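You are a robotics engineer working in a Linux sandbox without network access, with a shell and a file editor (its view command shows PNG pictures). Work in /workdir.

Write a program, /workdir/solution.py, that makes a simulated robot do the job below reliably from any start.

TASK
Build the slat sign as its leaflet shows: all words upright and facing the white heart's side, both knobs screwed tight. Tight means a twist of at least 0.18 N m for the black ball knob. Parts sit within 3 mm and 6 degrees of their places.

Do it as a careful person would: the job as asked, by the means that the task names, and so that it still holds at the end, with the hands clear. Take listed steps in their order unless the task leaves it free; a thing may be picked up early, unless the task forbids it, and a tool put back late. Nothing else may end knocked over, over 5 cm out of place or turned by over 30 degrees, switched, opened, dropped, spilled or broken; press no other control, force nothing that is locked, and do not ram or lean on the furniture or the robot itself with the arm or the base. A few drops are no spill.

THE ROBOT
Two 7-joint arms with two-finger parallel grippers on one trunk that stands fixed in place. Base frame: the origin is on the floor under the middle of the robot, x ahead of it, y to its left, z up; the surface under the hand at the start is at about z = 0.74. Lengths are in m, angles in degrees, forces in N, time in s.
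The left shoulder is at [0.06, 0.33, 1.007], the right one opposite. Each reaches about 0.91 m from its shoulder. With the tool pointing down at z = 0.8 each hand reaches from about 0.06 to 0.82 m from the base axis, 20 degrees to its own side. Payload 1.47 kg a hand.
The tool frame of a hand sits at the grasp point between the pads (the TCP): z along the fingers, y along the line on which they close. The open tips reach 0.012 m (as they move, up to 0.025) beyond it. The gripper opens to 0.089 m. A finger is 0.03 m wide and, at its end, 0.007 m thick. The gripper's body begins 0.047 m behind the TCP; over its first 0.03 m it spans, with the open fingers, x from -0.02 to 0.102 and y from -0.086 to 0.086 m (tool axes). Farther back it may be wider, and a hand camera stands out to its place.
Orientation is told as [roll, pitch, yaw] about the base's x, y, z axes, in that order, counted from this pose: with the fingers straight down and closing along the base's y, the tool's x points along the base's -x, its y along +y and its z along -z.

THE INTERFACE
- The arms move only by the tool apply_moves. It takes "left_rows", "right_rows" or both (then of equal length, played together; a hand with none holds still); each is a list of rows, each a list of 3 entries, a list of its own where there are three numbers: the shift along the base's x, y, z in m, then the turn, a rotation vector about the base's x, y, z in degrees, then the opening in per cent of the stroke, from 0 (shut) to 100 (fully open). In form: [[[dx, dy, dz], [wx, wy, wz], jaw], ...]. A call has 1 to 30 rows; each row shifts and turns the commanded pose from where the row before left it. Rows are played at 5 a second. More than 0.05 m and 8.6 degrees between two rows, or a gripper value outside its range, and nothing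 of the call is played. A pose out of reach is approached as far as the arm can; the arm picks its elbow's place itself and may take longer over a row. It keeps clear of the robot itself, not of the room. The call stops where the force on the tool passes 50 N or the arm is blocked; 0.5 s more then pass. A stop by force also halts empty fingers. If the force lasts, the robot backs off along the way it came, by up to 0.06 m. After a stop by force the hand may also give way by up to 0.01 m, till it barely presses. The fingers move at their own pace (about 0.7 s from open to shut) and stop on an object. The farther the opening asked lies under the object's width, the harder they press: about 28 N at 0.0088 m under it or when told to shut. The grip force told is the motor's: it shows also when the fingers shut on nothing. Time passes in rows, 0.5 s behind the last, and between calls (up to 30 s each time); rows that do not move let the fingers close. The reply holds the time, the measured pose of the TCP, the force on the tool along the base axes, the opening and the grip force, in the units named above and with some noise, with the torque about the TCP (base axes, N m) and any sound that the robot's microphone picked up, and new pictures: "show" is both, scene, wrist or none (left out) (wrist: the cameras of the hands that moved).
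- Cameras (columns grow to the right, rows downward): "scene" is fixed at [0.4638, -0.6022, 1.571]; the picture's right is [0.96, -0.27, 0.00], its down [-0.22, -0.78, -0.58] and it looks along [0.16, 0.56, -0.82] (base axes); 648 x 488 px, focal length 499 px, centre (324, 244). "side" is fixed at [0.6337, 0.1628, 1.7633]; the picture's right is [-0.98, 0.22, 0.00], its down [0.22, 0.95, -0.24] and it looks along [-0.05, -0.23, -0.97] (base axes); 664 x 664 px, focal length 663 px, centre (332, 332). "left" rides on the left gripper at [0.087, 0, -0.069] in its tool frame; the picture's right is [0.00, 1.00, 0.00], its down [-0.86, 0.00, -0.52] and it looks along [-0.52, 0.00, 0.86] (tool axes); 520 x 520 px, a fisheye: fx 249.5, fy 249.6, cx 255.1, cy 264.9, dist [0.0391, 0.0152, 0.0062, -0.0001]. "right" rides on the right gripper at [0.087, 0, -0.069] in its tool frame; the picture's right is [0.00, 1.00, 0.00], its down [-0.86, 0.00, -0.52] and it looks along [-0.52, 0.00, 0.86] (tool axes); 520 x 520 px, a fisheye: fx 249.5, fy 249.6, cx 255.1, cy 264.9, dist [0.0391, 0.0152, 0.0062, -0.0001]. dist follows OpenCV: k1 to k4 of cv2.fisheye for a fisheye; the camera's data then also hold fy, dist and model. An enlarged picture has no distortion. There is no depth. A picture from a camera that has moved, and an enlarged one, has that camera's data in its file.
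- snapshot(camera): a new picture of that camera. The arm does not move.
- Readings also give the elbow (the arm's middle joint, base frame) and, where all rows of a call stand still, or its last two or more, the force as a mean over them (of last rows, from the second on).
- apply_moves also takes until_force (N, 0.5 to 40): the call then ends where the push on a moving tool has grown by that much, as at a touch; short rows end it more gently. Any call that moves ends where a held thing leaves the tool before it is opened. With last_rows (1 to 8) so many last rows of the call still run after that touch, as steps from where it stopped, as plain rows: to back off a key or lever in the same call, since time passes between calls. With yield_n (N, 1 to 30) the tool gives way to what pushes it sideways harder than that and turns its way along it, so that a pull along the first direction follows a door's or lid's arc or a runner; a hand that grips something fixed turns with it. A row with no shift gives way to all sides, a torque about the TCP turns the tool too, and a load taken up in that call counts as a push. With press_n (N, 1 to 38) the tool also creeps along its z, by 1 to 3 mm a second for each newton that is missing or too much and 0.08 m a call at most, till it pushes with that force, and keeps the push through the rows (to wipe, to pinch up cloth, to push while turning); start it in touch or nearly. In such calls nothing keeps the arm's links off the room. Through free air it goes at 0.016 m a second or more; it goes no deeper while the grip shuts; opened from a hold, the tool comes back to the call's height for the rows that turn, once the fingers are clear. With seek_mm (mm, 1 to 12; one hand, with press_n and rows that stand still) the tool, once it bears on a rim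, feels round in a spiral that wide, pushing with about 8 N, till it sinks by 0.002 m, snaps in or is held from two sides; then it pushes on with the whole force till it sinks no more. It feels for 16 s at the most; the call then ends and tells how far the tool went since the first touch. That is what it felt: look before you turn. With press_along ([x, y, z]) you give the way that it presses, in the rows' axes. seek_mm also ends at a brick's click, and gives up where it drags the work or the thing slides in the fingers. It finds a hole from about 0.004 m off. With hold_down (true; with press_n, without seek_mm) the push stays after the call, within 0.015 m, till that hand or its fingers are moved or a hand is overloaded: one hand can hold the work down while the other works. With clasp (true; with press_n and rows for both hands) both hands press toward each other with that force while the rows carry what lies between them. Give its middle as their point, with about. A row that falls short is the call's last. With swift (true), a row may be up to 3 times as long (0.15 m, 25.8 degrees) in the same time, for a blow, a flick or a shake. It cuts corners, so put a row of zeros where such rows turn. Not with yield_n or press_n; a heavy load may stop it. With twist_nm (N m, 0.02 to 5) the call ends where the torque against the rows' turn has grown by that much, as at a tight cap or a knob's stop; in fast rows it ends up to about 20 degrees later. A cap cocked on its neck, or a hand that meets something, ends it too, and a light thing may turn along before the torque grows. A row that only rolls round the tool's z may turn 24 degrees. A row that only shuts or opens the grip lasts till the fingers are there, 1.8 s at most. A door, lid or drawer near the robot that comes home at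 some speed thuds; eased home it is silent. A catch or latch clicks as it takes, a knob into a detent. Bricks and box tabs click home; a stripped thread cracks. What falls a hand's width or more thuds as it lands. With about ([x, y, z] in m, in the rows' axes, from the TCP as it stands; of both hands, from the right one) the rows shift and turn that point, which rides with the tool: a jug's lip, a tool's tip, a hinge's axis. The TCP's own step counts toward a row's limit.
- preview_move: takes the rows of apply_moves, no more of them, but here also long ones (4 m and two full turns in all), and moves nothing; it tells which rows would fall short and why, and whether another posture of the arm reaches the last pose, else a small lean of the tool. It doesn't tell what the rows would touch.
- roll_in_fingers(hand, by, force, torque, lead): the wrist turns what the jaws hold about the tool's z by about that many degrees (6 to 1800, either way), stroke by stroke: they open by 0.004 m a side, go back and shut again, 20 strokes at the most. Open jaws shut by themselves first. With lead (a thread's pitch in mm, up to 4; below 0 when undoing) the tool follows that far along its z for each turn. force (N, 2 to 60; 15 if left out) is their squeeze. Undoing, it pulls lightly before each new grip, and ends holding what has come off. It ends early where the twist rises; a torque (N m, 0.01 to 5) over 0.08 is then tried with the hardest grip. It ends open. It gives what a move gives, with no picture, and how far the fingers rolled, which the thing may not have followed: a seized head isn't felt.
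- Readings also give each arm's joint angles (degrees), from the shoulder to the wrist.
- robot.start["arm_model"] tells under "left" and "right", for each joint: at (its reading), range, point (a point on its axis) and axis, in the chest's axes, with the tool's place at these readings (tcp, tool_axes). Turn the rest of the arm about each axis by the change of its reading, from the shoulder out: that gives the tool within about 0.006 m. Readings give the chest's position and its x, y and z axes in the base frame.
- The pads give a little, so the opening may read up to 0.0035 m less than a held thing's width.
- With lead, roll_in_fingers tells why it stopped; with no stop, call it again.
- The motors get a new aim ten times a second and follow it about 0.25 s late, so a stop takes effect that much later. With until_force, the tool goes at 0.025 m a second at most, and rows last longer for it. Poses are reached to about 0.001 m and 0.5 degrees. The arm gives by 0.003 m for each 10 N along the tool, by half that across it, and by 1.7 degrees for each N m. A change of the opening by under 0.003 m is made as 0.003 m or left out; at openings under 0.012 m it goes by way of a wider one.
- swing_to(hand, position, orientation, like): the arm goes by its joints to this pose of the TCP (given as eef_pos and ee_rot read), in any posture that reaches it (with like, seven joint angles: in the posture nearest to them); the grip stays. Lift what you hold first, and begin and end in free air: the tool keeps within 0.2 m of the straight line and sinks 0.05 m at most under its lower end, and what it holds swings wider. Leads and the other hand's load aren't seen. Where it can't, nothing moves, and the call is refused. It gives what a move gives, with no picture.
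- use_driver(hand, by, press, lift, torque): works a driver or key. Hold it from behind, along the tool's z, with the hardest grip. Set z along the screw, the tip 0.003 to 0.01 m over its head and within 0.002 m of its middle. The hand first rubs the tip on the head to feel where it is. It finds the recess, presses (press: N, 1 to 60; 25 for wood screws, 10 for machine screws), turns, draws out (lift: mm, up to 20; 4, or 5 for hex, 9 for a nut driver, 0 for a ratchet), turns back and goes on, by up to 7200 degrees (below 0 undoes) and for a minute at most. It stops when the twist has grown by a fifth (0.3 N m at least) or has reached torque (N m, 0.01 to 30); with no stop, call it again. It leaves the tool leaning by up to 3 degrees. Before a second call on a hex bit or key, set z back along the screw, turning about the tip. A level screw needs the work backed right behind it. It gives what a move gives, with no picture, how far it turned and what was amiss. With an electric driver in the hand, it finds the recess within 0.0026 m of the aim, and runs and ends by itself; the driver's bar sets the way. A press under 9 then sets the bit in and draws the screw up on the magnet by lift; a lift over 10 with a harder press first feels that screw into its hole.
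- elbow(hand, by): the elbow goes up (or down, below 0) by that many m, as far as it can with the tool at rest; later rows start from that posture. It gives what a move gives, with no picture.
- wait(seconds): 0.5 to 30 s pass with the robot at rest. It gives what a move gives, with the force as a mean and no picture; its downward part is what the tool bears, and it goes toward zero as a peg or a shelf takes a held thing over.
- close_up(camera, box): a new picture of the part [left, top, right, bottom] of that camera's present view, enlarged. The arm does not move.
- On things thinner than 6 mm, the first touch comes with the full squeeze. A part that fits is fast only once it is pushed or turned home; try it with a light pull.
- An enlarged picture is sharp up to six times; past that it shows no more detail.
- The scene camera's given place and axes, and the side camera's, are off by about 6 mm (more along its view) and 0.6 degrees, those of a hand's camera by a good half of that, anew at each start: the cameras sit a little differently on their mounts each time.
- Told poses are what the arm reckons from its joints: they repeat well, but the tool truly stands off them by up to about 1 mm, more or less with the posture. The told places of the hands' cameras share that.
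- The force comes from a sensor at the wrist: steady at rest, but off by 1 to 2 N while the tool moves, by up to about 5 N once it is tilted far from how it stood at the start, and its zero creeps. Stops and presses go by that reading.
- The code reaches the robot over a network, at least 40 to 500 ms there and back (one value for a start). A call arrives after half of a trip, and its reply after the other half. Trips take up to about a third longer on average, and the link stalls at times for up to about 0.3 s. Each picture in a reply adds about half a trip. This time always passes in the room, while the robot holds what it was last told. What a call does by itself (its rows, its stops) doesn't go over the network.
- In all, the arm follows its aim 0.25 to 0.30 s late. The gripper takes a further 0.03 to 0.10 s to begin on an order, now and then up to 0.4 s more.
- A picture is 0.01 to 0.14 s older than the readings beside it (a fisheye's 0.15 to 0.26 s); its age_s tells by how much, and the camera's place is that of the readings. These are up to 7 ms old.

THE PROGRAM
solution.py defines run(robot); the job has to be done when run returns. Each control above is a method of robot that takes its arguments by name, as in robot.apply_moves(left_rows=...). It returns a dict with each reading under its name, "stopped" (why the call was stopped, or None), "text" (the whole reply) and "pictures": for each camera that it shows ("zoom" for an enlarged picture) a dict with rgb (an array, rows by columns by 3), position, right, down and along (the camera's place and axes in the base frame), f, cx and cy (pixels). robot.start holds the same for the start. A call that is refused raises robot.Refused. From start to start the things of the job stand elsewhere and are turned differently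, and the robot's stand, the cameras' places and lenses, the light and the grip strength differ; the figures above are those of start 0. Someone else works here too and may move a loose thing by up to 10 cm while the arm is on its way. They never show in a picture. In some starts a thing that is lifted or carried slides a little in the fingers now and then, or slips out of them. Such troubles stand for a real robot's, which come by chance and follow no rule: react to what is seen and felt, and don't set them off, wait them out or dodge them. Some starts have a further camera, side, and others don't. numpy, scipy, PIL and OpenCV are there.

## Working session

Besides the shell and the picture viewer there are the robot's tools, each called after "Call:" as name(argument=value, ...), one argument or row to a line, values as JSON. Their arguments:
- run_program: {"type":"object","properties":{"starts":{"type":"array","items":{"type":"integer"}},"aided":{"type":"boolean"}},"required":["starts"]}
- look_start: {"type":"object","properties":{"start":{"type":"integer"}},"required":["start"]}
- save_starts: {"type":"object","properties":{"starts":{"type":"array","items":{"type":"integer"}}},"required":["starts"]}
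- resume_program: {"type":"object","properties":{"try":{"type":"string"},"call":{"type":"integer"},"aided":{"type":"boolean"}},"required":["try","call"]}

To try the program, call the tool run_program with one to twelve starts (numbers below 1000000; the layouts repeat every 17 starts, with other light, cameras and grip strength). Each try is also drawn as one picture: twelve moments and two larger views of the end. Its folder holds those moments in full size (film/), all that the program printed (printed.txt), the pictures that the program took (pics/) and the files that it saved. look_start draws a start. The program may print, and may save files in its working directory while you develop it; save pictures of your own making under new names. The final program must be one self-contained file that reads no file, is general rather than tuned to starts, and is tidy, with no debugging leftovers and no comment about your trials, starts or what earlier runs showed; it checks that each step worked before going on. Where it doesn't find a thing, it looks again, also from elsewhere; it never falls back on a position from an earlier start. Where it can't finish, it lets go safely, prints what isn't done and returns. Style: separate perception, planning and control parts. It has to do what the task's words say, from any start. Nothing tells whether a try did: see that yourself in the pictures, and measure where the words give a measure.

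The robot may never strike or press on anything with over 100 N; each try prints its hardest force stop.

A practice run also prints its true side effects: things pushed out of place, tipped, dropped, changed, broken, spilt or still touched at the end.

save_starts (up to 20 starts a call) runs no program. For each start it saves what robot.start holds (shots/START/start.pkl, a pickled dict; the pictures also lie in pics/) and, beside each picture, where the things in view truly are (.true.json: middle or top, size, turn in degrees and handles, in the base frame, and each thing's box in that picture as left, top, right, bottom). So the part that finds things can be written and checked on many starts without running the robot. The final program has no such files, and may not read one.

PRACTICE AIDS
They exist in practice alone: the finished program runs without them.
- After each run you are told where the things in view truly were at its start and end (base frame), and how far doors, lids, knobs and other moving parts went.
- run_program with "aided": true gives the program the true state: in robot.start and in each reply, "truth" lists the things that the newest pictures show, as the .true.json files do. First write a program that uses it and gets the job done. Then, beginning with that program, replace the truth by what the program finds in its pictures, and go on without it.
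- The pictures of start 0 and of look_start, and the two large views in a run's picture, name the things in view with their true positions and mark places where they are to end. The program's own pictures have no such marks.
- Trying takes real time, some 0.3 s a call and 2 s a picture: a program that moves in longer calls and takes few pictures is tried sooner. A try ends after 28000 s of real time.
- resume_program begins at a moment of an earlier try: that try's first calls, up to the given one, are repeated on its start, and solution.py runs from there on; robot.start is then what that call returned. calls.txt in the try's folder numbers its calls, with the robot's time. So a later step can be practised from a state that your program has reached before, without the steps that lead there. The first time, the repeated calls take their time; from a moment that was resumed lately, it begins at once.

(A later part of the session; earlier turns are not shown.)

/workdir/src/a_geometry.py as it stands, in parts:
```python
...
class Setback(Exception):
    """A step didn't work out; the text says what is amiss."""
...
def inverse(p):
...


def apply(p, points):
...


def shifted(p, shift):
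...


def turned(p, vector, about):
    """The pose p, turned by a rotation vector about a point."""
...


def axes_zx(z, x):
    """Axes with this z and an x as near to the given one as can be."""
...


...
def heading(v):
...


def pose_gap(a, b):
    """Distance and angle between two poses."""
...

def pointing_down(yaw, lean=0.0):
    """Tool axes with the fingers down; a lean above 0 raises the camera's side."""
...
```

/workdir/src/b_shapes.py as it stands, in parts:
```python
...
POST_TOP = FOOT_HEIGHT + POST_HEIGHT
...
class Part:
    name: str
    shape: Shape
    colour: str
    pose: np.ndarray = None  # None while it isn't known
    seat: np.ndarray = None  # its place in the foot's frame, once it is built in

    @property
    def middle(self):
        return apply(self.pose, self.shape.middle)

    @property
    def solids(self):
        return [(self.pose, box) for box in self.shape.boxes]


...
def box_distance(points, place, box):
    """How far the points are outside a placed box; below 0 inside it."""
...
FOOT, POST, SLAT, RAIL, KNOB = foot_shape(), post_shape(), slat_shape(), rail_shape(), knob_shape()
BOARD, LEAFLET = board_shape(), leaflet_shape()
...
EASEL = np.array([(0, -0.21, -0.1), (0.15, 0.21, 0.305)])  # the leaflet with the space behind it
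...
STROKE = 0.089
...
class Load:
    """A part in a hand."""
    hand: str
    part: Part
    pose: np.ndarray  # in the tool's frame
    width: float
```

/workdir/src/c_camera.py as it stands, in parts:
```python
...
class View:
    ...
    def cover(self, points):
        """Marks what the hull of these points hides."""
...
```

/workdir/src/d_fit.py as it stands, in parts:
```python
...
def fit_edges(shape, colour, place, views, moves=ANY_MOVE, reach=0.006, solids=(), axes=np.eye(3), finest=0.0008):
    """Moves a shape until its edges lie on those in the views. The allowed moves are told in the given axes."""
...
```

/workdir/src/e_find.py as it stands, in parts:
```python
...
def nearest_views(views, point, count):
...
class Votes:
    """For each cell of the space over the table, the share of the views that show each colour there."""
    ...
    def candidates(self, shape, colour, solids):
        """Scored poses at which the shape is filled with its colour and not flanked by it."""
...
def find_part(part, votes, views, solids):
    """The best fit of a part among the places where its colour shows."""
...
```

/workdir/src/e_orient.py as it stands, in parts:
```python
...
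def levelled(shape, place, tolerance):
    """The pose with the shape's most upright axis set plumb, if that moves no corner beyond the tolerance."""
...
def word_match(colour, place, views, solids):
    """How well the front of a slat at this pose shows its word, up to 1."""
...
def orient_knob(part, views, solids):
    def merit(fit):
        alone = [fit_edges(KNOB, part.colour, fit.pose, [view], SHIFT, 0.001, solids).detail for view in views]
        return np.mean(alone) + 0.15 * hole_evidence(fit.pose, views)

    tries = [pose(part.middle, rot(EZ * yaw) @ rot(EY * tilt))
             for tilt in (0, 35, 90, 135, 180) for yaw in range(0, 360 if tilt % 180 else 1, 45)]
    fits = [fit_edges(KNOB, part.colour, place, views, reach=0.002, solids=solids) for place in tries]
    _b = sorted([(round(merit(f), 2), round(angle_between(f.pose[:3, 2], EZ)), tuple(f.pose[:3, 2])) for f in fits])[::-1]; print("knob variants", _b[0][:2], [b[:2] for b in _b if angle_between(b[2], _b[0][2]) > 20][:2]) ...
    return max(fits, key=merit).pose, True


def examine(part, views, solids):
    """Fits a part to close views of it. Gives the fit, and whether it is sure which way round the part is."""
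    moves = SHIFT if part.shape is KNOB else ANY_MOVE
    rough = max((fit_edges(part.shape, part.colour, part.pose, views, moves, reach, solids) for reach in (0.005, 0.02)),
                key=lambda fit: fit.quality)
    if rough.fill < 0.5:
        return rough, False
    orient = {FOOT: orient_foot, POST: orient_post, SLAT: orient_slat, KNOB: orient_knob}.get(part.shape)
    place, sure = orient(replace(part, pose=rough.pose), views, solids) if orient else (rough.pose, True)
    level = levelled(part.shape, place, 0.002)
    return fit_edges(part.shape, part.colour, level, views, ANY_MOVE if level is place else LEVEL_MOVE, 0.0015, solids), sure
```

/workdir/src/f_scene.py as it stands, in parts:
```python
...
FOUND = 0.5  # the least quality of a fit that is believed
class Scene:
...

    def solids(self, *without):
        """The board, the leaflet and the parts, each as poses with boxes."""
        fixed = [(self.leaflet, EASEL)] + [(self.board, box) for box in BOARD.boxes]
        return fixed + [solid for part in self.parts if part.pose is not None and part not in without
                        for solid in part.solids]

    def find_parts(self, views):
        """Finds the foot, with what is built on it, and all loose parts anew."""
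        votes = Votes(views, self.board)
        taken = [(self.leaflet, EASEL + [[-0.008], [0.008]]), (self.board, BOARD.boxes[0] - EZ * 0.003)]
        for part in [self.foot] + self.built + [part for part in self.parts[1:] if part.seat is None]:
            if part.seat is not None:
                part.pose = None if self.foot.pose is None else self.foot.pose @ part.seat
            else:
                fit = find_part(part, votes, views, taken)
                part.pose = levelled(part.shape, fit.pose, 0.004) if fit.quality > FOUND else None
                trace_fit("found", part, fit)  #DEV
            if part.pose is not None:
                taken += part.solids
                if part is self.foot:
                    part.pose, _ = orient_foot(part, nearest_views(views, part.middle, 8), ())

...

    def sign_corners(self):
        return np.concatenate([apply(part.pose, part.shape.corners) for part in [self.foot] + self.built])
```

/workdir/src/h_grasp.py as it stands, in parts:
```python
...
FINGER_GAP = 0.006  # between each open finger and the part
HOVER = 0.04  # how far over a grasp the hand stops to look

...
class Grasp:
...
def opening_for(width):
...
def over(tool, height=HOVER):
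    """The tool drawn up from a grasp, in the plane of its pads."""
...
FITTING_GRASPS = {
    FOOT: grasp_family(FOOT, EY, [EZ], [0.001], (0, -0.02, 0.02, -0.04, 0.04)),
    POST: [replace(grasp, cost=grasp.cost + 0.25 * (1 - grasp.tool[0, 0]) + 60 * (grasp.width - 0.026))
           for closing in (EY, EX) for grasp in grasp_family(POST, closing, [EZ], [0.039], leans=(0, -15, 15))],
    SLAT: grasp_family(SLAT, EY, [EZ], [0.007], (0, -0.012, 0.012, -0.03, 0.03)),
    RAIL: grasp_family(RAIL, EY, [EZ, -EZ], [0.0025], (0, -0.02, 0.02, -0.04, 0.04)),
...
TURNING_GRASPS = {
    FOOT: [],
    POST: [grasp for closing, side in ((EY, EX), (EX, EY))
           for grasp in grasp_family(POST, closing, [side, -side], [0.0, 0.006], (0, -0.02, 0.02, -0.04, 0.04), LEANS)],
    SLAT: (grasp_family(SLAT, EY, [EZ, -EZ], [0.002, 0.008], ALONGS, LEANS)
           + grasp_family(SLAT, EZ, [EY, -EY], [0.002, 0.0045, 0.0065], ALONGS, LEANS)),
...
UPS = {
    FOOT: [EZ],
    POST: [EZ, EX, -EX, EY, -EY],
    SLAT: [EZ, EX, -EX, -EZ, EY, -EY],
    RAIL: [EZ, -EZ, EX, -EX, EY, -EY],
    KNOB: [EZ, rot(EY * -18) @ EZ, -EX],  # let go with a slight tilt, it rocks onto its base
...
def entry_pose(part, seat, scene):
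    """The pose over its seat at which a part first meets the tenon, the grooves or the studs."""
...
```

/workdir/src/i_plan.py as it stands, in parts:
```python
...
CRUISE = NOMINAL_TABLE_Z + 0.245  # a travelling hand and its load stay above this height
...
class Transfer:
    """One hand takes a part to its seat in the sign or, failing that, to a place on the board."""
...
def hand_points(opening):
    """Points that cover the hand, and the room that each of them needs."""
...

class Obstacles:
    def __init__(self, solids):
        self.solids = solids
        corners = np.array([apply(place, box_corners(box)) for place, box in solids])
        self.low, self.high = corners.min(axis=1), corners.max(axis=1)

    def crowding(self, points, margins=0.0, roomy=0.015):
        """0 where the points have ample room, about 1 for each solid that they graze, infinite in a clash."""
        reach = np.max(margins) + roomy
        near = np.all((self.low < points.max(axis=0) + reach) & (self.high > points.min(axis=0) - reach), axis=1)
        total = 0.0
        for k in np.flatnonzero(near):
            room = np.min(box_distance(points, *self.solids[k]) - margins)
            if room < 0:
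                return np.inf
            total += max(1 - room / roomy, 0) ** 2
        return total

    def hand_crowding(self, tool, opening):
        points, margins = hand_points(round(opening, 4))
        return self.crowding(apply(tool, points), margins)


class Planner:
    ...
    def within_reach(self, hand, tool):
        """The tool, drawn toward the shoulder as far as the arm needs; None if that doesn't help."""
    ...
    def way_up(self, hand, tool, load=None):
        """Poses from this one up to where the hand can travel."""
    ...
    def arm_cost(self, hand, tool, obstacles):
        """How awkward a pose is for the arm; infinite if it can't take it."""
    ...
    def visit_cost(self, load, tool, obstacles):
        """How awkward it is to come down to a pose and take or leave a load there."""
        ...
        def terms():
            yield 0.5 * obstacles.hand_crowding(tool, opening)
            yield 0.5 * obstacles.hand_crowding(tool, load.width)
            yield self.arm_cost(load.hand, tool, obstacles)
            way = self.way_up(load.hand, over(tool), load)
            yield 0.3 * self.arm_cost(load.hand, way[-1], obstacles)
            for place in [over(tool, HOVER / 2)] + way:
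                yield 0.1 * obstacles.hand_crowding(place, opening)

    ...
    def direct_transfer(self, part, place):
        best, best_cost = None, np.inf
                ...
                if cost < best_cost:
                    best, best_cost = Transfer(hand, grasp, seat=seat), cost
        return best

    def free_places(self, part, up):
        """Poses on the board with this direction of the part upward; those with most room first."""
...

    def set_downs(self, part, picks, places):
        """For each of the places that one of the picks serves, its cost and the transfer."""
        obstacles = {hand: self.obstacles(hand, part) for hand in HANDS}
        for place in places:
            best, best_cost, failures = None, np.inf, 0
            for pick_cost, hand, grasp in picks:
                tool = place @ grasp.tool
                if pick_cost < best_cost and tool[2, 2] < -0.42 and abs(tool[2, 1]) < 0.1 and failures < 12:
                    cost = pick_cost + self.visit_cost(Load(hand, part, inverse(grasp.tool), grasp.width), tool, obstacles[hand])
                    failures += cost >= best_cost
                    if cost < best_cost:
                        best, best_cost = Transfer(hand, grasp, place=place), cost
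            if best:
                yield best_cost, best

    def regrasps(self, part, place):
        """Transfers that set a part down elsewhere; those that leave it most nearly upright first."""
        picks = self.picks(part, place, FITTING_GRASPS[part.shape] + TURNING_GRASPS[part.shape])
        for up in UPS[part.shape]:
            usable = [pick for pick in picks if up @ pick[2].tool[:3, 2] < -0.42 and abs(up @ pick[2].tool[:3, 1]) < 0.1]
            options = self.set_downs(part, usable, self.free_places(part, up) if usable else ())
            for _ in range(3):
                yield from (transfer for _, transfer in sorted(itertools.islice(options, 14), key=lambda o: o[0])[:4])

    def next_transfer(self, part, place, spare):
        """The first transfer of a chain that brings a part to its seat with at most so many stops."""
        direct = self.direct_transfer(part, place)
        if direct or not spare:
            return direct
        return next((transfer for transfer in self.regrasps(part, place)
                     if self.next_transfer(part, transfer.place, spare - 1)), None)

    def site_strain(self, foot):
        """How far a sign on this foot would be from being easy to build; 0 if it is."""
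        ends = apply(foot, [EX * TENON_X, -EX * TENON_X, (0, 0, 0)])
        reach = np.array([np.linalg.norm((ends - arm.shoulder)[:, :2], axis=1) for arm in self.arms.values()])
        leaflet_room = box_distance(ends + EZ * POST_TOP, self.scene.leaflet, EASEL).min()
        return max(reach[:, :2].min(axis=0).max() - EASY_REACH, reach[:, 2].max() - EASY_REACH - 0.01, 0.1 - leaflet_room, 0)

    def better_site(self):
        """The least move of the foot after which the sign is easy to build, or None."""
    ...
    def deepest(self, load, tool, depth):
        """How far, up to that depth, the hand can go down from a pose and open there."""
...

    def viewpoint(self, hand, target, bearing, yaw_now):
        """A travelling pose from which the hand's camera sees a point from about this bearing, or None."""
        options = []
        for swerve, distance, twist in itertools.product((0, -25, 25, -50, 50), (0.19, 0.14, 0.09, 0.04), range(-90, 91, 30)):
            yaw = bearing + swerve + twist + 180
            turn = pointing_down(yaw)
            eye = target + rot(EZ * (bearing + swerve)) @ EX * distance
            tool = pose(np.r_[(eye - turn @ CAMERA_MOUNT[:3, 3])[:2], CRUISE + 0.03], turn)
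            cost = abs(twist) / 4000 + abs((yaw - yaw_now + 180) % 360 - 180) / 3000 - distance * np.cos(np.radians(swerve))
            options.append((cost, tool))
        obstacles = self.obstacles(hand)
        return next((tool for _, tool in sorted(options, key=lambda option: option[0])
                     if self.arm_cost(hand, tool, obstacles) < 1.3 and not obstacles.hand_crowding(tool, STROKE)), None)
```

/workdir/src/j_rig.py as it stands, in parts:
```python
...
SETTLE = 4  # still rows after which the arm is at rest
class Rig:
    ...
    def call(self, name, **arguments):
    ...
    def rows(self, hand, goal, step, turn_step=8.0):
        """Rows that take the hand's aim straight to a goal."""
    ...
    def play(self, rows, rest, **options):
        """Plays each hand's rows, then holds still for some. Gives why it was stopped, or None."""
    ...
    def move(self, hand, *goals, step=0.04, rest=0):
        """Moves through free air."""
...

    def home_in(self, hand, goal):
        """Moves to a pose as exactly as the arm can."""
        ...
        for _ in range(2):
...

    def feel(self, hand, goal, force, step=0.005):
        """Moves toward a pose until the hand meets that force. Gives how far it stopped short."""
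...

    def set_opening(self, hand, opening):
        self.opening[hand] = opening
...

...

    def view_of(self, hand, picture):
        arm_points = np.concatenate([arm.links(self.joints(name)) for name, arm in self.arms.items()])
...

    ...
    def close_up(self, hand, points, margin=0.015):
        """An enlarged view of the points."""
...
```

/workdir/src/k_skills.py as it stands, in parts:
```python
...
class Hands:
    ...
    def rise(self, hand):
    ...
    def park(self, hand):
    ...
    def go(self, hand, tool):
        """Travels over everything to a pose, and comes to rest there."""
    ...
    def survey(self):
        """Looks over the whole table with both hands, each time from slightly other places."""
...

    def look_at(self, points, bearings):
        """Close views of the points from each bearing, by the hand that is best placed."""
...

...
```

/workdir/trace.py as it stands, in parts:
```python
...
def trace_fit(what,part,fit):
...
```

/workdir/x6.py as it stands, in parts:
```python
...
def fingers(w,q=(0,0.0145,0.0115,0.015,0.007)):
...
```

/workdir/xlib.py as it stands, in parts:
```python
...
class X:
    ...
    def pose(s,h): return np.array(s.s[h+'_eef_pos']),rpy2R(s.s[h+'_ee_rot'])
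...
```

```bash
cd /workdir
python3 - <<'E'
import re
def sub(fn,a,b):
    s=open('src/'+fn).read(); assert s.count(a)==1,(fn,a,s.count(a)); open('src/'+fn,'w').write(s.replace(a,b))
def cut(fn,a,b,new):
    s=open('src/'+fn).read(); i=s.index(a); j=s.index(b,i) if b else len(s); open('src/'+fn,'w').write(s[:i]+new+s[j:])
open('ed.py','w').write('''def sub(fn,a,b):
    s=open('/workdir/src/'+fn).read(); assert s.count(a)==1,(fn,a,s.count(a)); open('/workdir/src/'+fn,'w').write(s.replace(a,b))
def cut(fn,a,b,new):
    s=open('/workdir/src/'+fn).read(); i=s.index(a); j=s.index(b,i) if b else len(s); open('/workdir/src/'+fn,'w').write(s[:i]+new+s[j:])
''')
# perception
sub('e_orient.py','level = levelled(part.shape, place, 0.002)','level = levelled(part.shape, place, 0.004 if part.shape is KNOB else 0.002)')
sub('e_orient.py','> 20][:2])\n','> 20][:2])  #DEV\n')
cut('f_scene.py','    def find_parts',None,'''    def sign_corners(self):
        return np.concatenate([apply(part.pose, part.shape.corners) for part in [self.foot] + self.built])

    def put_sign(self, place):
        self.foot.pose = place
        for part in self.built:
            part.pose = place @ part.seat

    def find_sign(self, votes, views, taken):
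        """Finds the foot, under whatever is built on it."""
        foot = self.foot
        if self.built:
            starts = [foot.pose] + [min(place, place @ HALF_TURN, key=lambda way: pose_gap(way, foot.pose)[1])
                                    for _, place in votes.candidates(FOOT, foot.colour, taken)]
            fits = [fit_edges(FOOT, foot.colour, start, nearest_views(views, start[:3, 3], 8), LEVEL_MOVE, 0.01,
                              [(start @ part.seat, part.shape.boxes[0]) for part in self.built], finest=0.002)
                    for start in starts]
            fit = max(fits, key=lambda other: other.quality)
        else:
            fit = find_part(foot, votes, views, taken)
        trace_fit("found", foot, fit)  #DEV
        if fit.quality < FOUND:
            raise Setback("the foot isn't in sight")
        self.put_sign(fit.pose)

    def find_parts(self, views):
        """Finds the sign and all loose parts anew."""
        votes = Votes(views, self.board)
        taken = [(self.leaflet, EASEL + [[-0.008], [0.008]]), (self.board, BOARD.boxes[0] - EZ * 0.003)]
        self.find_sign(votes, views, taken)
        taken += [solid for part in [self.foot] + self.built for solid in part.solids]
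        for part in self.loose:
            fit = find_part(part, votes, views, taken)
            part.pose = levelled(part.shape, fit.pose, 0.004) if fit.quality > FOUND else None
            trace_fit("found", part, fit)  #DEV
            if part.pose is not None:
                taken += part.solids

    def refit(self, part, views, moves, reach):
        fit = fit_edges(part.shape, part.colour, part.pose, views, moves, reach, self.solids(part))
        trace_fit("refit", part, fit)  #DEV
        return fit

    def refit_sign(self, views):
        """Measures the foot, and how the posts stand on it within their play."""
        fit = self.refit(self.foot, views, LEVEL_MOVE, 0.008)
        if fit.quality < FOUND:
            raise Setback("the foot isn't where it was")
        self.put_sign(fit.pose)
        for post in self.posts:
            if post.seat is not None:
                fit = self.refit(post, views, ANY_MOVE, 0.004)
                standing = shifted(fit.pose, EZ * (post.pose[2, 3] - fit.pose[2, 3]))
                if fit.quality > FOUND and pose_gap(standing, post.pose)[0] < 0.004:
                    post.pose = standing

    def sign_shows(self, view):
        """Whether a view shows the sign where it is thought to be."""
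        parts = [part for part in [self.foot] + self.built if part.shape is not SLAT]
        fits = [fit_edges(part.shape, part.colour, part.pose, [view], SHIFT, 0.003, self.solids(part), finest=0.0015)
                for part in parts]
        print("   shows", [fit.evidence for fit in fits])  #DEV
        return sum(fit.evidence for fit in fits) >= 0

    def fit_over_seat(self, part, views):
        """The best fit of a part in its seat, or stuck on the way down to it."""
        seat = self.foot.pose @ part.seat
        travel = POST_TOP + 0.016 - part.seat[2, 3] if part.shape is SLAT else 0.02
        moves = {KNOB: SHIFT, SLAT: (2, 4)}.get(part.shape, ANY_MOVE)
        fits = [fit_edges(part.shape, part.colour, shifted(seat, EZ * height), views, moves, 0.005,
                          self.solids(part), self.foot.pose[:3, :3]) for height in np.arange(0, travel, 0.008)]
        fit = max(fits, key=lambda fit: fit.quality * fit.detail * (1.2 if fit is fits[0] else 1))  #DEV
        trace_fit("seat", part, fit)  #DEV
        return max(fits, key=lambda fit: fit.quality * fit.detail * (1.2 if fit is fits[0] else 1))


''')
sub('f_scene.py','''    def solids(self, *without):''','''    @property
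    def loose(self):
        return [part for part in self.parts if part.seat is None and part is not self.foot]

    def solids(self, *without):''')
# planning
sub('h_grasp.py','HOVER = 0.04','HOVER = 0.06')
sub('i_plan.py','''    hand: str
    grasp: Grasp''','''    part: Part
    hand: str
    grasp: Grasp''')
sub('i_plan.py','Transfer(hand, grasp, seat=seat)','Transfer(part, hand, grasp, seat=seat)')
sub('i_plan.py','for place in [over(tool, HOVER / 2)] + way:','for place in [over(tool, HOVER / 4), over(tool, HOVER / 2)] + way:')
cut('i_plan.py','    def set_downs','    def site_strain','''    def set_downs(self, part, picks, places):
        """For each of the places that one of the picks serves, its cost and the transfer."""
        obstacles = {hand: self.obstacles(hand, part) for hand in HANDS}
        for place in places:
            best, best_cost, failures = None, np.inf, 0
            for pick_cost, hand, grasp in picks:
                if pick_cost < best_cost and failures < 12:
                    load = Load(hand, part, inverse(grasp.tool), grasp.width)
                    cost = pick_cost + self.visit_cost(load, place @ grasp.tool, obstacles[hand])
                    failures += cost >= best_cost
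                    if cost < best_cost:
                        best, best_cost = Transfer(part, hand, grasp, place=place), cost
            if best:
                yield best_cost, best

    def regrasps(self, part, place):
        """Transfers that set a part down elsewhere; those that leave it most nearly upright first."""
        picks = self.picks(part, place, FITTING_GRASPS[part.shape] + TURNING_GRASPS[part.shape])
        for up in UPS[part.shape]:
            usable = [pick for pick in picks if can_set_down(part.shape, pick[2], up)]
            options = self.set_downs(part, usable, self.free_places(part, up) if usable else ())
            for _ in range(3):
                batch = sorted(itertools.islice(options, 14), key=lambda option: option[0])
                yield from (transfer for _, transfer in batch[:4])

    def chain(self, part, place, stops):
        """The first transfer of a chain that brings a part to its seat with so many stops, or None."""
        if not stops:
            return self.direct_transfer(part, place)
        return next((transfer for transfer in self.regrasps(part, place)
                     if self.chain(part, transfer.place, stops - 1)), None)

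    def clearing(self, part):
        """A transfer that takes one of a part's neighbours out of the way, or None."""
        points = apply(part.pose, part.shape.surface)
        gaps = {other: box_distance(points, *other.solids[0]).min()
                for other in self.scene.loose if other is not part and other.pose is not None}
        return next((transfer for other in sorted(gaps, key=gaps.get) if gaps[other] < 0.1
                     for transfer in self.regrasps(other, other.pose)), None)

    def next_transfer(self, part, least_stops):
        chains = (self.chain(part, part.pose, stops) for stops in range(least_stops, 3))
        return next(filter(None, chains), None) or next(self.regrasps(part, part.pose), None) or self.clearing(part)

''')
sub('i_plan.py','''class Obstacles:''','''def can_set_down(shape, grasp, up):
    """Whether the hand stays clear of the table when it sets a part down with this direction upward."""
    x, y, z = grasp.tool[:3, :3].T
    if up @ z > -0.42 or abs(up @ y) > 0.1:
        return False
    points, margins = hand_points(round(grasp.width, 4))
    return np.min(apply(grasp.tool, points) @ up - margins) > np.min(shape.surface @ up)


class Obstacles:''')
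sub('i_plan.py','    x, y, z = grasp.tool[:3, :3].T\n    if up @ z > -0.42 or abs(up @ y) > 0.1:','    if up @ grasp.tool[:3, 2] > -0.42 or abs(up @ grasp.tool[:3, 1]) > 0.1:')
cut('i_plan.py','    def viewpoint',None,'''    def viewpoint(self, hand, target, bearing, yaw_now):
        """A travelling pose from which the hand's camera sees a point from about this bearing, or None."""
        options = []
        for swerve, distance, twist, sink in itertools.product(
                (0, -25, 25, -50, 50), (0.17, 0.13, 0.09, 0.04), range(-90, 91, 30), (0, 0.04)):
            yaw = bearing + swerve + twist + 180
            turn = pointing_down(yaw)
            eye = target + rot(EZ * (bearing + swerve)) @ EX * distance * (1 - 4 * sink)
            tool = pose(np.r_[(eye - turn @ CAMERA_MOUNT[:3, 3])[:2], max(target[2] + 0.25 - sink, CRUISE + 0.03)], turn)
            effort = abs(twist) / 4000 + abs((yaw - yaw_now + 180) % 360 - 180) / 3000
            options.append((effort + sink - distance * np.cos(np.radians(swerve)), tool))
        obstacles = self.obstacles(hand)
        return next((tool for _, tool in sorted(options, key=lambda option: option[0])
                     if self.arm_cost(hand, tool, obstacles) < 1.3 and not obstacles.hand_crowding(tool, STROKE)), None)


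''')
sub('b_shapes.py','''    width: float

''','''    width: float
    seat: np.ndarray = None  # the seat that it is being lowered into

''')
# rig
cut('j_rig.py','    def home_in','    def set_opening','''    def feel(self, hand, goal, force, step=0.005, rest=1):
        """Moves toward a pose until the hand meets that force. Gives how far it stopped short."""
        self.play({hand: self.rows(hand, goal, step)}, rest, until_force=force)
        return pose_gap(goal, self.tool(hand))[0]

    def settle(self, hand, goal, point):
        """Eases the hand to a pose, and makes up for what a point that rides with it is still off."""
        if self.feel(hand, goal, force=6, step=0.004, rest=SETTLE) > 0.004:
            raise Setback(f"the {hand} hand met something on its way")
        miss = (point - apply(self.tool(hand) @ inverse(goal), point)) * (1, 1, 0)
        print("      home", mm(miss))  #DEV
        if np.linalg.norm(miss) > 0.0006:
            self.move(hand, shifted(self.aim[hand], miss), rest=2)

''')
sub('j_rig.py','''    def view_of(''','''    def roll(self, hand, angle, torque):
        """Screws down what is between the fingers. Gives how far they rolled and why they stopped, or None."""
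        reply = self.call("roll_in_fingers", hand=hand, by=angle, force=20, torque=torque, lead=1.0)
        self.aim[hand], self.opening[hand] = self.tool(hand), self.width(hand)
        return reply["fingers rolled"], reply["stopped"]

    def view_of(''')
# skills
cut('k_skills.py','    def look_at',None,'''    def nearest_hand(self, target):
        return min(HANDS, key=lambda hand: np.linalg.norm(target - self.rig.arms[hand].shoulder)
                   + 0.3 * np.linalg.norm(target - self.rig.tool(hand)[:3, 3]))

    def look_at(self, hand, points, bearings):
        """Close views of the points from each bearing."""
        target, views = (points.min(axis=0) + points.max(axis=0)) / 2, []
        for bearing in bearings:
            tool = self.planner.viewpoint(hand, target, bearing, heading(-self.rig.tool(hand)[:3, 0]))
            if tool is not None:
                self.rig.opening[hand] = STROKE
                self.go(hand, tool)
                views.append(self.rig.close_up(hand, points))
        if not views:
            raise Setback(f"the {hand} hand can't look at {target.round(2)}")
        return views

    def inspect(self, part):
        """Measures how a loose part lies. Gives whether it shows which way round it is."""
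        if part.pose is None:
            raise Setback(f"the {part.name} isn't in sight")
        bearing = heading(part.pose[:3, :3] @ (0.4 if self.surveys % 2 else -0.4, 1, 0.6))
        turns = (0, 120, 240) if part.shape is KNOB else (0, 180)
        views = self.look_at(self.nearest_hand(part.middle), apply(part.pose, part.shape.corners),
                             [bearing + turn for turn in turns])
        fit, sure = examine(part, views, self.scene.solids(part))
        trace_fit("exam", part, fit)  #DEV
        if fit.quality < FOUND:
            raise Setback(f"the {part.name} isn't where it was")
        part.pose = fit.pose
        if part.shape is KNOB:
            part.pose = pose(part.middle, axes_zx(fit.pose[:3, 2], 0.001 * EX - EZ))
        return sure

    def check_grip(self):
        if self.load and abs(self.rig.width(self.load.hand) - self.load.width) > 0.0045:
            raise Setback(f"the {self.load.part.name} isn't in the fingers as it should be")

    def take_hold(self, part, hand, grasp):
        rig = self.rig
        self.rise(hand)
        rig.opening[hand] = opening_for(grasp.width)
        self.go(hand, over(part.pose @ grasp.tool))
        view = rig.close_up(hand, apply(part.pose, part.shape.corners))
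        fit = self.scene.refit(part, [view], (0, 1) if part.shape is KNOB else SLIDE, 0.005)
        if fit.quality < FOUND:
            raise Setback(f"the {part.name} isn't where it was")
        part.pose, tool = fit.pose, fit.pose @ grasp.tool
        rig.move(hand, over(tool, HOVER - 0.01))
        if rig.feel(hand, tool, force=6) > 0.004:
            raise Setback(f"the fingers met something on their way to the {part.name}")
        rig.set_opening(hand, 0.0)
        if abs(rig.width(hand) - grasp.width) > 0.0045:
            rig.set_opening(hand, opening_for(max(grasp.width, rig.width(hand))))
            raise Setback(f"the fingers didn't get hold of the {part.name}")
        slid = apply(inverse(rig.tool(hand)), tool[:3, 3]) * (1, 0, 1)
        self.load = Load(hand, part, shifted(inverse(grasp.tool), slid), grasp.width)

    def pick(self, transfer):
        self.take_hold(transfer.part, transfer.hand, transfer.grasp)
        self.rig.move(transfer.hand, shifted(self.rig.aim[transfer.hand], EZ * 0.02), step=0.007)
        self.check_grip()

    def measure_load(self):
        """Measures how the load sits in the fingers."""
        load, part = self.load, self.load.part
        view = self.rig.close_up(load.hand, apply(self.rig.tool(load.hand) @ load.pose, part.shape.corners))
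        moves = SHIFT if part.shape is KNOB else ANY_MOVE
        fits = [fit_edges(part.shape, part.colour, view.tool @ load.pose, [view], moves, reach, finest=0.0005)
                for reach in (0.002, 0.01)]
        fit = max(fits, key=lambda other: other.evidence + 6 * (other is fits[0]))
        trace_fit("held", replace(part, pose=view.tool @ load.pose), fit); print("      in hand", pp(inverse(load.pose) @ inverse(view.tool) @ fit.pose), [f.evidence for f in fits])  #DEV
        if fit.quality < FOUND:
            raise Setback(f"the {part.name} isn't in the fingers as it should be")
        load.pose = inverse(view.tool) @ fit.pose

    def let_go(self):
        load, rig = self.load, self.rig
        load.part.pose, load.part.seat, self.load = rig.tool(load.hand) @ load.pose, load.seat, None
        rig.set_opening(load.hand, opening_for(load.width))
        rig.move(load.hand, over(rig.aim[load.hand]), step=0.012)
        self.rise(load.hand)

    def set_down(self, place, measure=True):
        load, rig = self.load, self.rig
        load.seat = None
        self.go(load.hand, shifted(place, EZ * 0.04) @ inverse(load.pose))
        if measure:
            self.measure_load()
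            rig.settle(load.hand, shifted(place, EZ * 0.006) @ inverse(load.pose), place[:3, 3])
        rig.feel(load.hand, shifted(place, -EZ * 0.008) @ inverse(load.pose), force=3, step=0.001)
        self.let_go()

    def free_hands(self):
        """Puts away what is held, and lifts both hands clear."""
        load = self.load
        if load:
            self.rig.play({load.hand: []}, SETTLE)
            width = self.rig.width(load.hand)
            if width < 0.003 or self.rig.opening[load.hand]:
                self.let_go()
            else:
                load.width = width
                self.set_down(self.planner.place_for(load), measure=False)
        for hand in HANDS:
            self.rise(hand)


''')
sub('i_plan.py','''    def regrasps(self''','''    def place_for(self, load):
        """Where a hand can put its load away: a free place, or else the one that it came from."""
        part, grasp = load.part, Grasp(inverse(load.pose), load.width)
        ups = [up for up in UPS[part.shape] if can_set_down(part.shape, grasp, up)]
        places = (place for up in ups for place in self.free_places(part, up))
        return next((transfer.place for _, transfer in self.set_downs(part, [(0, load.hand, grasp)], places)), part.pose)

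    def regrasps(self''')
E
cat > src/l_job.py <<'E'
# ======================================================================================
# Control: building the sign
# ======================================================================================

TRIES = 6  # for each part
TIGHT = 0.25  # N m, safely over the twist that makes a knob tight
# Where a part is tried around its aim: shifts along and across the sign, and of its ends against each other.
TAPS = 0.0011 * np.array([(0, 0, 0), (0, 1, 0), (0, -1, 0), (1, 0, 0), (-1, 0, 0), (0, 0, 1), (0, 0, -1),
                          (1, 1, 1), (-1, -1, 1), (1, -1, -1), (-1, 1, -1)])


class Builder(Hands):
    def __init__(self, robot):
        super().__init__(robot)
        self.tight, self.done = set(), []

    def measure_sign(self, hand, swerve=0):
        """Measures the sign from its back and its front, with an empty hand. Gives the views."""
        front = heading(-self.scene.foot.pose[:3, 1]) + swerve
        views = self.look_at(hand, self.scene.sign_corners(), (front + 180, front))
        self.scene.refit_sign(views)
        return views

    def bring_over(self, entry):
        """Takes the load over its entry pose, and makes sure on the way that the sign is still there."""
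        load, scene = self.load, self.scene
        tool = shifted(entry, EZ * 0.025) @ inverse(load.pose)
        top = self.planner.way_up(load.hand, tool, load)[-1]
        across = scene.foot.pose[:3, 1]
        across = across * np.sign(across @ (self.rig.arms[load.hand].shoulder - top[:3, 3]))
        aside = self.planner.within_reach(load.hand, shifted(top, across * 0.08))
        self.go(load.hand, top if aside is None else aside)
        view = self.rig.close_up(load.hand, scene.sign_corners(), 0.008)
        view.cover(apply(view.tool @ load.pose, load.part.shape.surface))
        if not scene.sign_shows(view):
            raise Setback("the sign isn't where it was")
        self.go(load.hand, tool)

    def tap(self, place, depth):
        """Lowers the load lightly through a pose, by that depth at most. Gives how far it sank below it."""
        load, rig = self.load, self.rig
        start = shifted(place, EZ * 0.005)
        rig.settle(load.hand, start @ inverse(load.pose), start[:3, 3])
        force = 8 if load.part.shape is POST else 3.5
        rig.feel(load.hand, shifted(rig.aim[load.hand], -EZ * (0.005 + depth)), force, step=0.001)
        self.check_grip()
        print("   tap sunk", mm(place[2, 3] - (rig.tool(load.hand) @ load.pose)[2, 3]))  #DEV
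        return place[2, 3] - (rig.tool(load.hand) @ load.pose)[2, 3]

    def lift_off(self, sunk):
        self.rig.move(self.load.hand, shifted(self.rig.aim[self.load.hand], EZ * (max(sunk, 0) + 0.005)), rest=1)

    def tap_in(self, entry, spread):
        """Taps the load down at and around its entry pose. Gives whether it found its way in."""
        load, shape = self.load, self.load.part.shape
        self.measure_load()
        caught, axes = 0.006, self.scene.foot.pose[:3, :3]
        if shape is KNOB:  # it sinks so little that the stud's height is felt first, beside the hole
            rim = self.tap(shifted(entry, self.rig.tool(load.hand)[:3, 1] * 0.005), 0.006)
            self.lift_off(rim)
            caught = rim + 0.0023
        for along, across, skew in TAPS * spread:
            twist = EZ * np.degrees(2 * skew / shape.size[0])
            sunk = self.tap(shifted(turned(entry, twist, entry[:3, 3]), axes @ (along, across, 0)), caught + 0.004)
            if sunk > caught:
                return True
            self.lift_off(sunk)
        return False

    def lower_home(self):
        """Slides the load down to its seat, or as far as the hand fits between the posts."""
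        load, rig = self.load, self.rig
        tool = rig.aim[load.hand]
        depth = (tool @ load.pose)[2, 3] - (self.scene.foot.pose @ load.seat)[2, 3] + 0.004
        goal = shifted(tool, -EZ * self.planner.deepest(load, tool, depth))
        for force in (6, 12):
            if rig.feel(load.hand, goal, force, step=0.003) < 0.006:
                break

    def screw_tight(self):
        """Turns the held knob down its stud, until a fresh grip meets the full twist at once."""
        load, rig = self.load, self.rig
        axis = (rig.tool(load.hand) @ load.pose)[:2, 3]
        lowest = (self.scene.foot.pose @ load.seat @ FITTING_GRASPS[KNOB][0].tool)[2, 3]
        for angle in (40, 720, 720, 720, 720, 360, 180, 180):
            rolled, stopped = rig.roll(load.hand, angle, TIGHT)
            if stopped and "torque" in stopped and rolled < 45:
                self.tight.add(load.part)
                break
            now = rig.tool(load.hand)
            rig.move(load.hand, pose(np.r_[axis, max(now[2, 3], lowest)], axes_zx(-EZ, now[:3, 0])), rest=2)

    def drive_home(self):
        if self.load.part.shape is KNOB:
            self.screw_tight()
        else:
            self.lower_home()
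        self.let_go()

    def fit_in(self, transfer):
        self.measure_sign(transfer.hand)
        entry = entry_pose(transfer.part, transfer.seat, self.scene)
        self.pick(transfer)
        self.bring_over(entry)
        self.load.seat = transfer.seat
        if not any(self.tap_in(entry, spread) for spread in (1, 2)):
            raise Setback(f"the {transfer.part.name} doesn't go in")
        self.drive_home()

    def fetch(self, part):
        """Takes a loose part to its seat, setting it down on the way as often as that needs."""
        for _ in range(6):
            sure = self.inspect(part)
            transfer = self.planner.next_transfer(part, 0 if sure else 1)
            if transfer is None:
                raise Setback(f"no hand can take the {part.name}")
            if transfer.seat is not None:
                self.fit_in(transfer)
                return
            print("   via", transfer.part.name, transfer.hand, transfer.place[2, :3].round(1), transfer.place[:2, 3].round(2))  #DEV
            self.pick(transfer)
            self.set_down(transfer.place)
        raise Setback(f"the {part.name} doesn't stay upright")

    def height_over_seat(self, part):
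        """Looks how far over its seat a part is stuck; if it isn't there at all, it counts as loose again."""
        for swerve in (0, 30):
            views = self.measure_sign(self.nearest_hand(self.scene.foot.middle), swerve)
            fit = self.scene.fit_over_seat(part, views)
            if fit.quality > FOUND:
                print("   seated", part.name, mm(fit.pose[2, 3] - (self.scene.foot.pose @ part.seat)[2, 3]), round(pose_gap(fit.pose, self.scene.foot.pose @ part.seat)[1], 1), part.shape is SLAT and round(word_match(part.colour, fit.pose, views, self.scene.solids(part)), 2))  #DEV
                part.pose = fit.pose
                return fit.pose[2, 3] - (self.scene.foot.pose @ part.seat)[2, 3]
        part.seat = None
        raise Setback(f"the {part.name} isn't in the sign")

    def build_in(self, part):
        if part.seat is None:
            self.fetch(part)
        for _ in range(3):
            if self.height_over_seat(part) < 0.003 and (part.shape is not KNOB or part in self.tight):
                return
            self.tight.discard(part)
            for _, hand, grasp in self.planner.picks(part, part.pose, FITTING_GRASPS[part.shape])[:1]:
                self.take_hold(part, hand, grasp)
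                self.load.seat = part.seat
                self.drive_home()
        raise Setback(f"the {part.name} doesn't go all the way down")

    def place_foot(self, foot):
        """Moves the foot if the hands can't work well where it lies."""
        self.inspect(foot)
        transfer = self.planner.better_site() if self.planner.site_strain(foot.pose) else None
        if transfer:
            self.pick(transfer)
            self.set_down(transfer.place)
            self.inspect(foot)

    def persist(self, step, part):
        """Does a step. After a setback it frees the hands, looks over the table again and starts the step anew."""
        for attempt in range(TRIES):
            try:
                if attempt or not self.surveys:
                    self.free_hands()
                    self.survey()
                print("==", part.name, "t", self.rig.readings["time"], "real", round(time.time() - TR["t0"]))  #DEV
                step(part)
                return True
            except Setback as setback:
                print(f"Setback: {setback}.")
        return False

    def build(self):
        """Builds the sign in the leaflet's order. Gives the parts that aren't in place."""
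        scene = self.scene
        order = [scene.foot, *scene.posts, *scene.slats, scene.rail, *scene.knobs]
        while order and self.persist(self.place_foot if order[0] is scene.foot else self.build_in, order[0]):
            order.pop(0)
        return order

    def withdraw(self):
        for _ in range(2):
            try:
                self.free_hands()
                for hand in HANDS:
                    self.park(hand)
                return
            except Setback as setback:
                print(f"Setback: {setback}.")


def run(robot):
    sys.stdout = open("out.txt", "w", buffering=1)  #DEV
    builder = Builder(robot)
    missing = builder.build()
    builder.withdraw()
    if missing:
        print("The sign isn't finished. Not in place: " + ", ".join(part.name for part in missing) + ".")
    else:
        print("The sign is built and both knobs are tight.")
E
sed -i 's/self.tight, self.done = set(), \[\]/self.tight = set()/' src/l_job.py
grep -n "fingers rolled\|fingers_rolled" x6.py xlib.py | head; grep -h "keys" runs/00*/out.txt runs/00*/printed.txt 2>/dev/null | head -3
```

```text
Traceback (most recent call last):
  File "<stdin>", line 13, in <module>
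  File "<stdin>", line 3, in sub
AssertionError: ('e_orient.py', '> 20][:2])\n', 0)
```

```bash
cd /workdir && ls -t /tmp/bash_jobs.*/ | head -3; d=$(ls -td /tmp/bash_jobs.*/* | sed -n 2p); ls -la $d; grep -c "20\]\[:2\])  #DEV" src/e_orient.py
```

```text
d76f585235fe
total 7584
drwxr-xr-x  9 agent agent    4096 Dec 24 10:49 .
drwxr-xr-x 22 root  root     4096 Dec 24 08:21 ..
drwxr-xr-x  2 agent agent    4096 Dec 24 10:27 __pycache__
-rw-r--r--  1 agent agent   11268 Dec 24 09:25 cal.pkl
-rw-r--r--  1 agent agent    1867 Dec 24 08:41 cal1.py
-rw-r--r--  1 agent agent     578 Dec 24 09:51 chk.py
-rw-r--r--  1 agent agent    1447 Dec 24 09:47 dev.py
-rw-r--r--  1 agent agent     306 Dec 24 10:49 ed.py
-rwxr-xr-x  1 agent agent     165 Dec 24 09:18 f.sh
-rw-r--r--  1 agent agent   23503 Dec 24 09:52 found.pkl
-rw-r--r--  1 agent agent   11690 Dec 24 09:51 found0.pkl
-rw-r--r--  1 agent agent   11690 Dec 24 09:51 found1.pkl
-rw-r--r--  1 agent agent    1146 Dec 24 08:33 g.py
-rw-r--r--  1 agent agent 5365992 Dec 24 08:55 match.pkl
-rwxr-xr-x  1 agent agent      99 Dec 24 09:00 mk.sh
-rw-r--r--  1 agent agent     888 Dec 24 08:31 mont.py
-rw-r--r--  1 agent agent     592 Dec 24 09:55 o0.txt
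-rw-r--r--  1 agent agent     365 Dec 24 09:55 o1.txt
drwxr-xr-x  2 agent agent    4096 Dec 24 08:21 pics
drwxr-xr-x 33 agent agent    4096 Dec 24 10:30 runs
-rw-r--r--  1 agent agent    1637 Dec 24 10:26 s.py
-rwxr-xr-x  1 agent agent     105 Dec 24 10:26 s.sh
drwxr-xr-x 36 agent agent    4096 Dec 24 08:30 shots
-rw-r--r--  1 agent agent     626 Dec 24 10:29 solution.py
drwxr-xr-x  2 agent agent    4096 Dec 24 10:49 src
drwxr-xr-x  3 agent agent    4096 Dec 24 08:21 start0
-rw-r--r--  1 agent agent     343 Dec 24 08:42 t1.py
-rw-r--r--  1 agent agent    3859 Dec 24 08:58 t10.py
-rw-r--r--  1 agent agent    2532 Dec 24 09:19 t11.py
-rw-r--r--  1 agent agent     600 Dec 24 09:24 t12.py
-rw-r--r--  1 agent agent    1862 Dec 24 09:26 t13.py
-rw-r--r--  1 agent agent     919 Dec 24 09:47 t14.py
-rw-r--r--  1 agent agent     774 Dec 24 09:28 t15.py
-rw-r--r--  1 agent agent     324 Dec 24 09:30 t16.py
-rw-r--r--  1 agent agent     779 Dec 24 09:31 t17.py
-rw-r--r--  1 agent agent    1006 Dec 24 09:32 t18.py
-rw-r--r--  1 agent agent    1723 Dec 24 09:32 t19.py
-rw-r--r--  1 agent agent     513 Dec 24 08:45 t2.py
-rw-r--r--  1 agent agent    1721 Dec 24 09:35 t20.py
-rw-r--r--  1 agent agent     474 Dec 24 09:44 t21.py
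-rw-r--r--  1 agent agent     909 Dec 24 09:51 t22.py
-rw-r--r--  1 agent agent    1434 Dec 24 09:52 t23.py
-rw-r--r--  1 agent agent     879 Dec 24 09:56 t24.py
-rw-r--r--  1 agent agent    1032 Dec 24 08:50 t3.py
-rw-r--r--  1 agent agent    1652 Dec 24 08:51 t4.py
-rw-r--r--  1 agent agent     965 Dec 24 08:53 t5.py
-rw-r--r--  1 agent agent     640 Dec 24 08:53 t6.py
-rw-r--r--  1 agent agent    2112 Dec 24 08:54 t7.py
-rw-r--r--  1 agent agent     634 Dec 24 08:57 t8.py
-rw-r--r--  1 agent agent    3181 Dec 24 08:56 t9.py
-rw-r--r--  1 agent agent    2161 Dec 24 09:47 trace.py
drwxr-xr-x  2 agent agent    4096 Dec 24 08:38 v
-rw-r--r--  1 agent agent     699 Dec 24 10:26 vf.py
-rw-r--r--  1 agent agent 2089302 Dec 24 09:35 words.pkl
-rw-r--r--  1 agent agent     696 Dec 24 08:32 x1.py
-rw-r--r--  1 agent agent    1110 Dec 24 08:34 x2.py
-rw-r--r--  1 agent agent    1311 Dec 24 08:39 x3.py
-rw-r--r--  1 agent agent     778 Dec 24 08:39 x4.py
-rw-r--r--  1 agent agent    3126 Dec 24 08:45 x5.py
-rw-r--r--  1 agent agent    9680 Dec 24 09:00 x6.py
-rw-r--r--  1 agent agent     783 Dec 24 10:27 x7.py
-rw-r--r--  1 agent agent    3529 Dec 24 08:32 xlib.py
1
```

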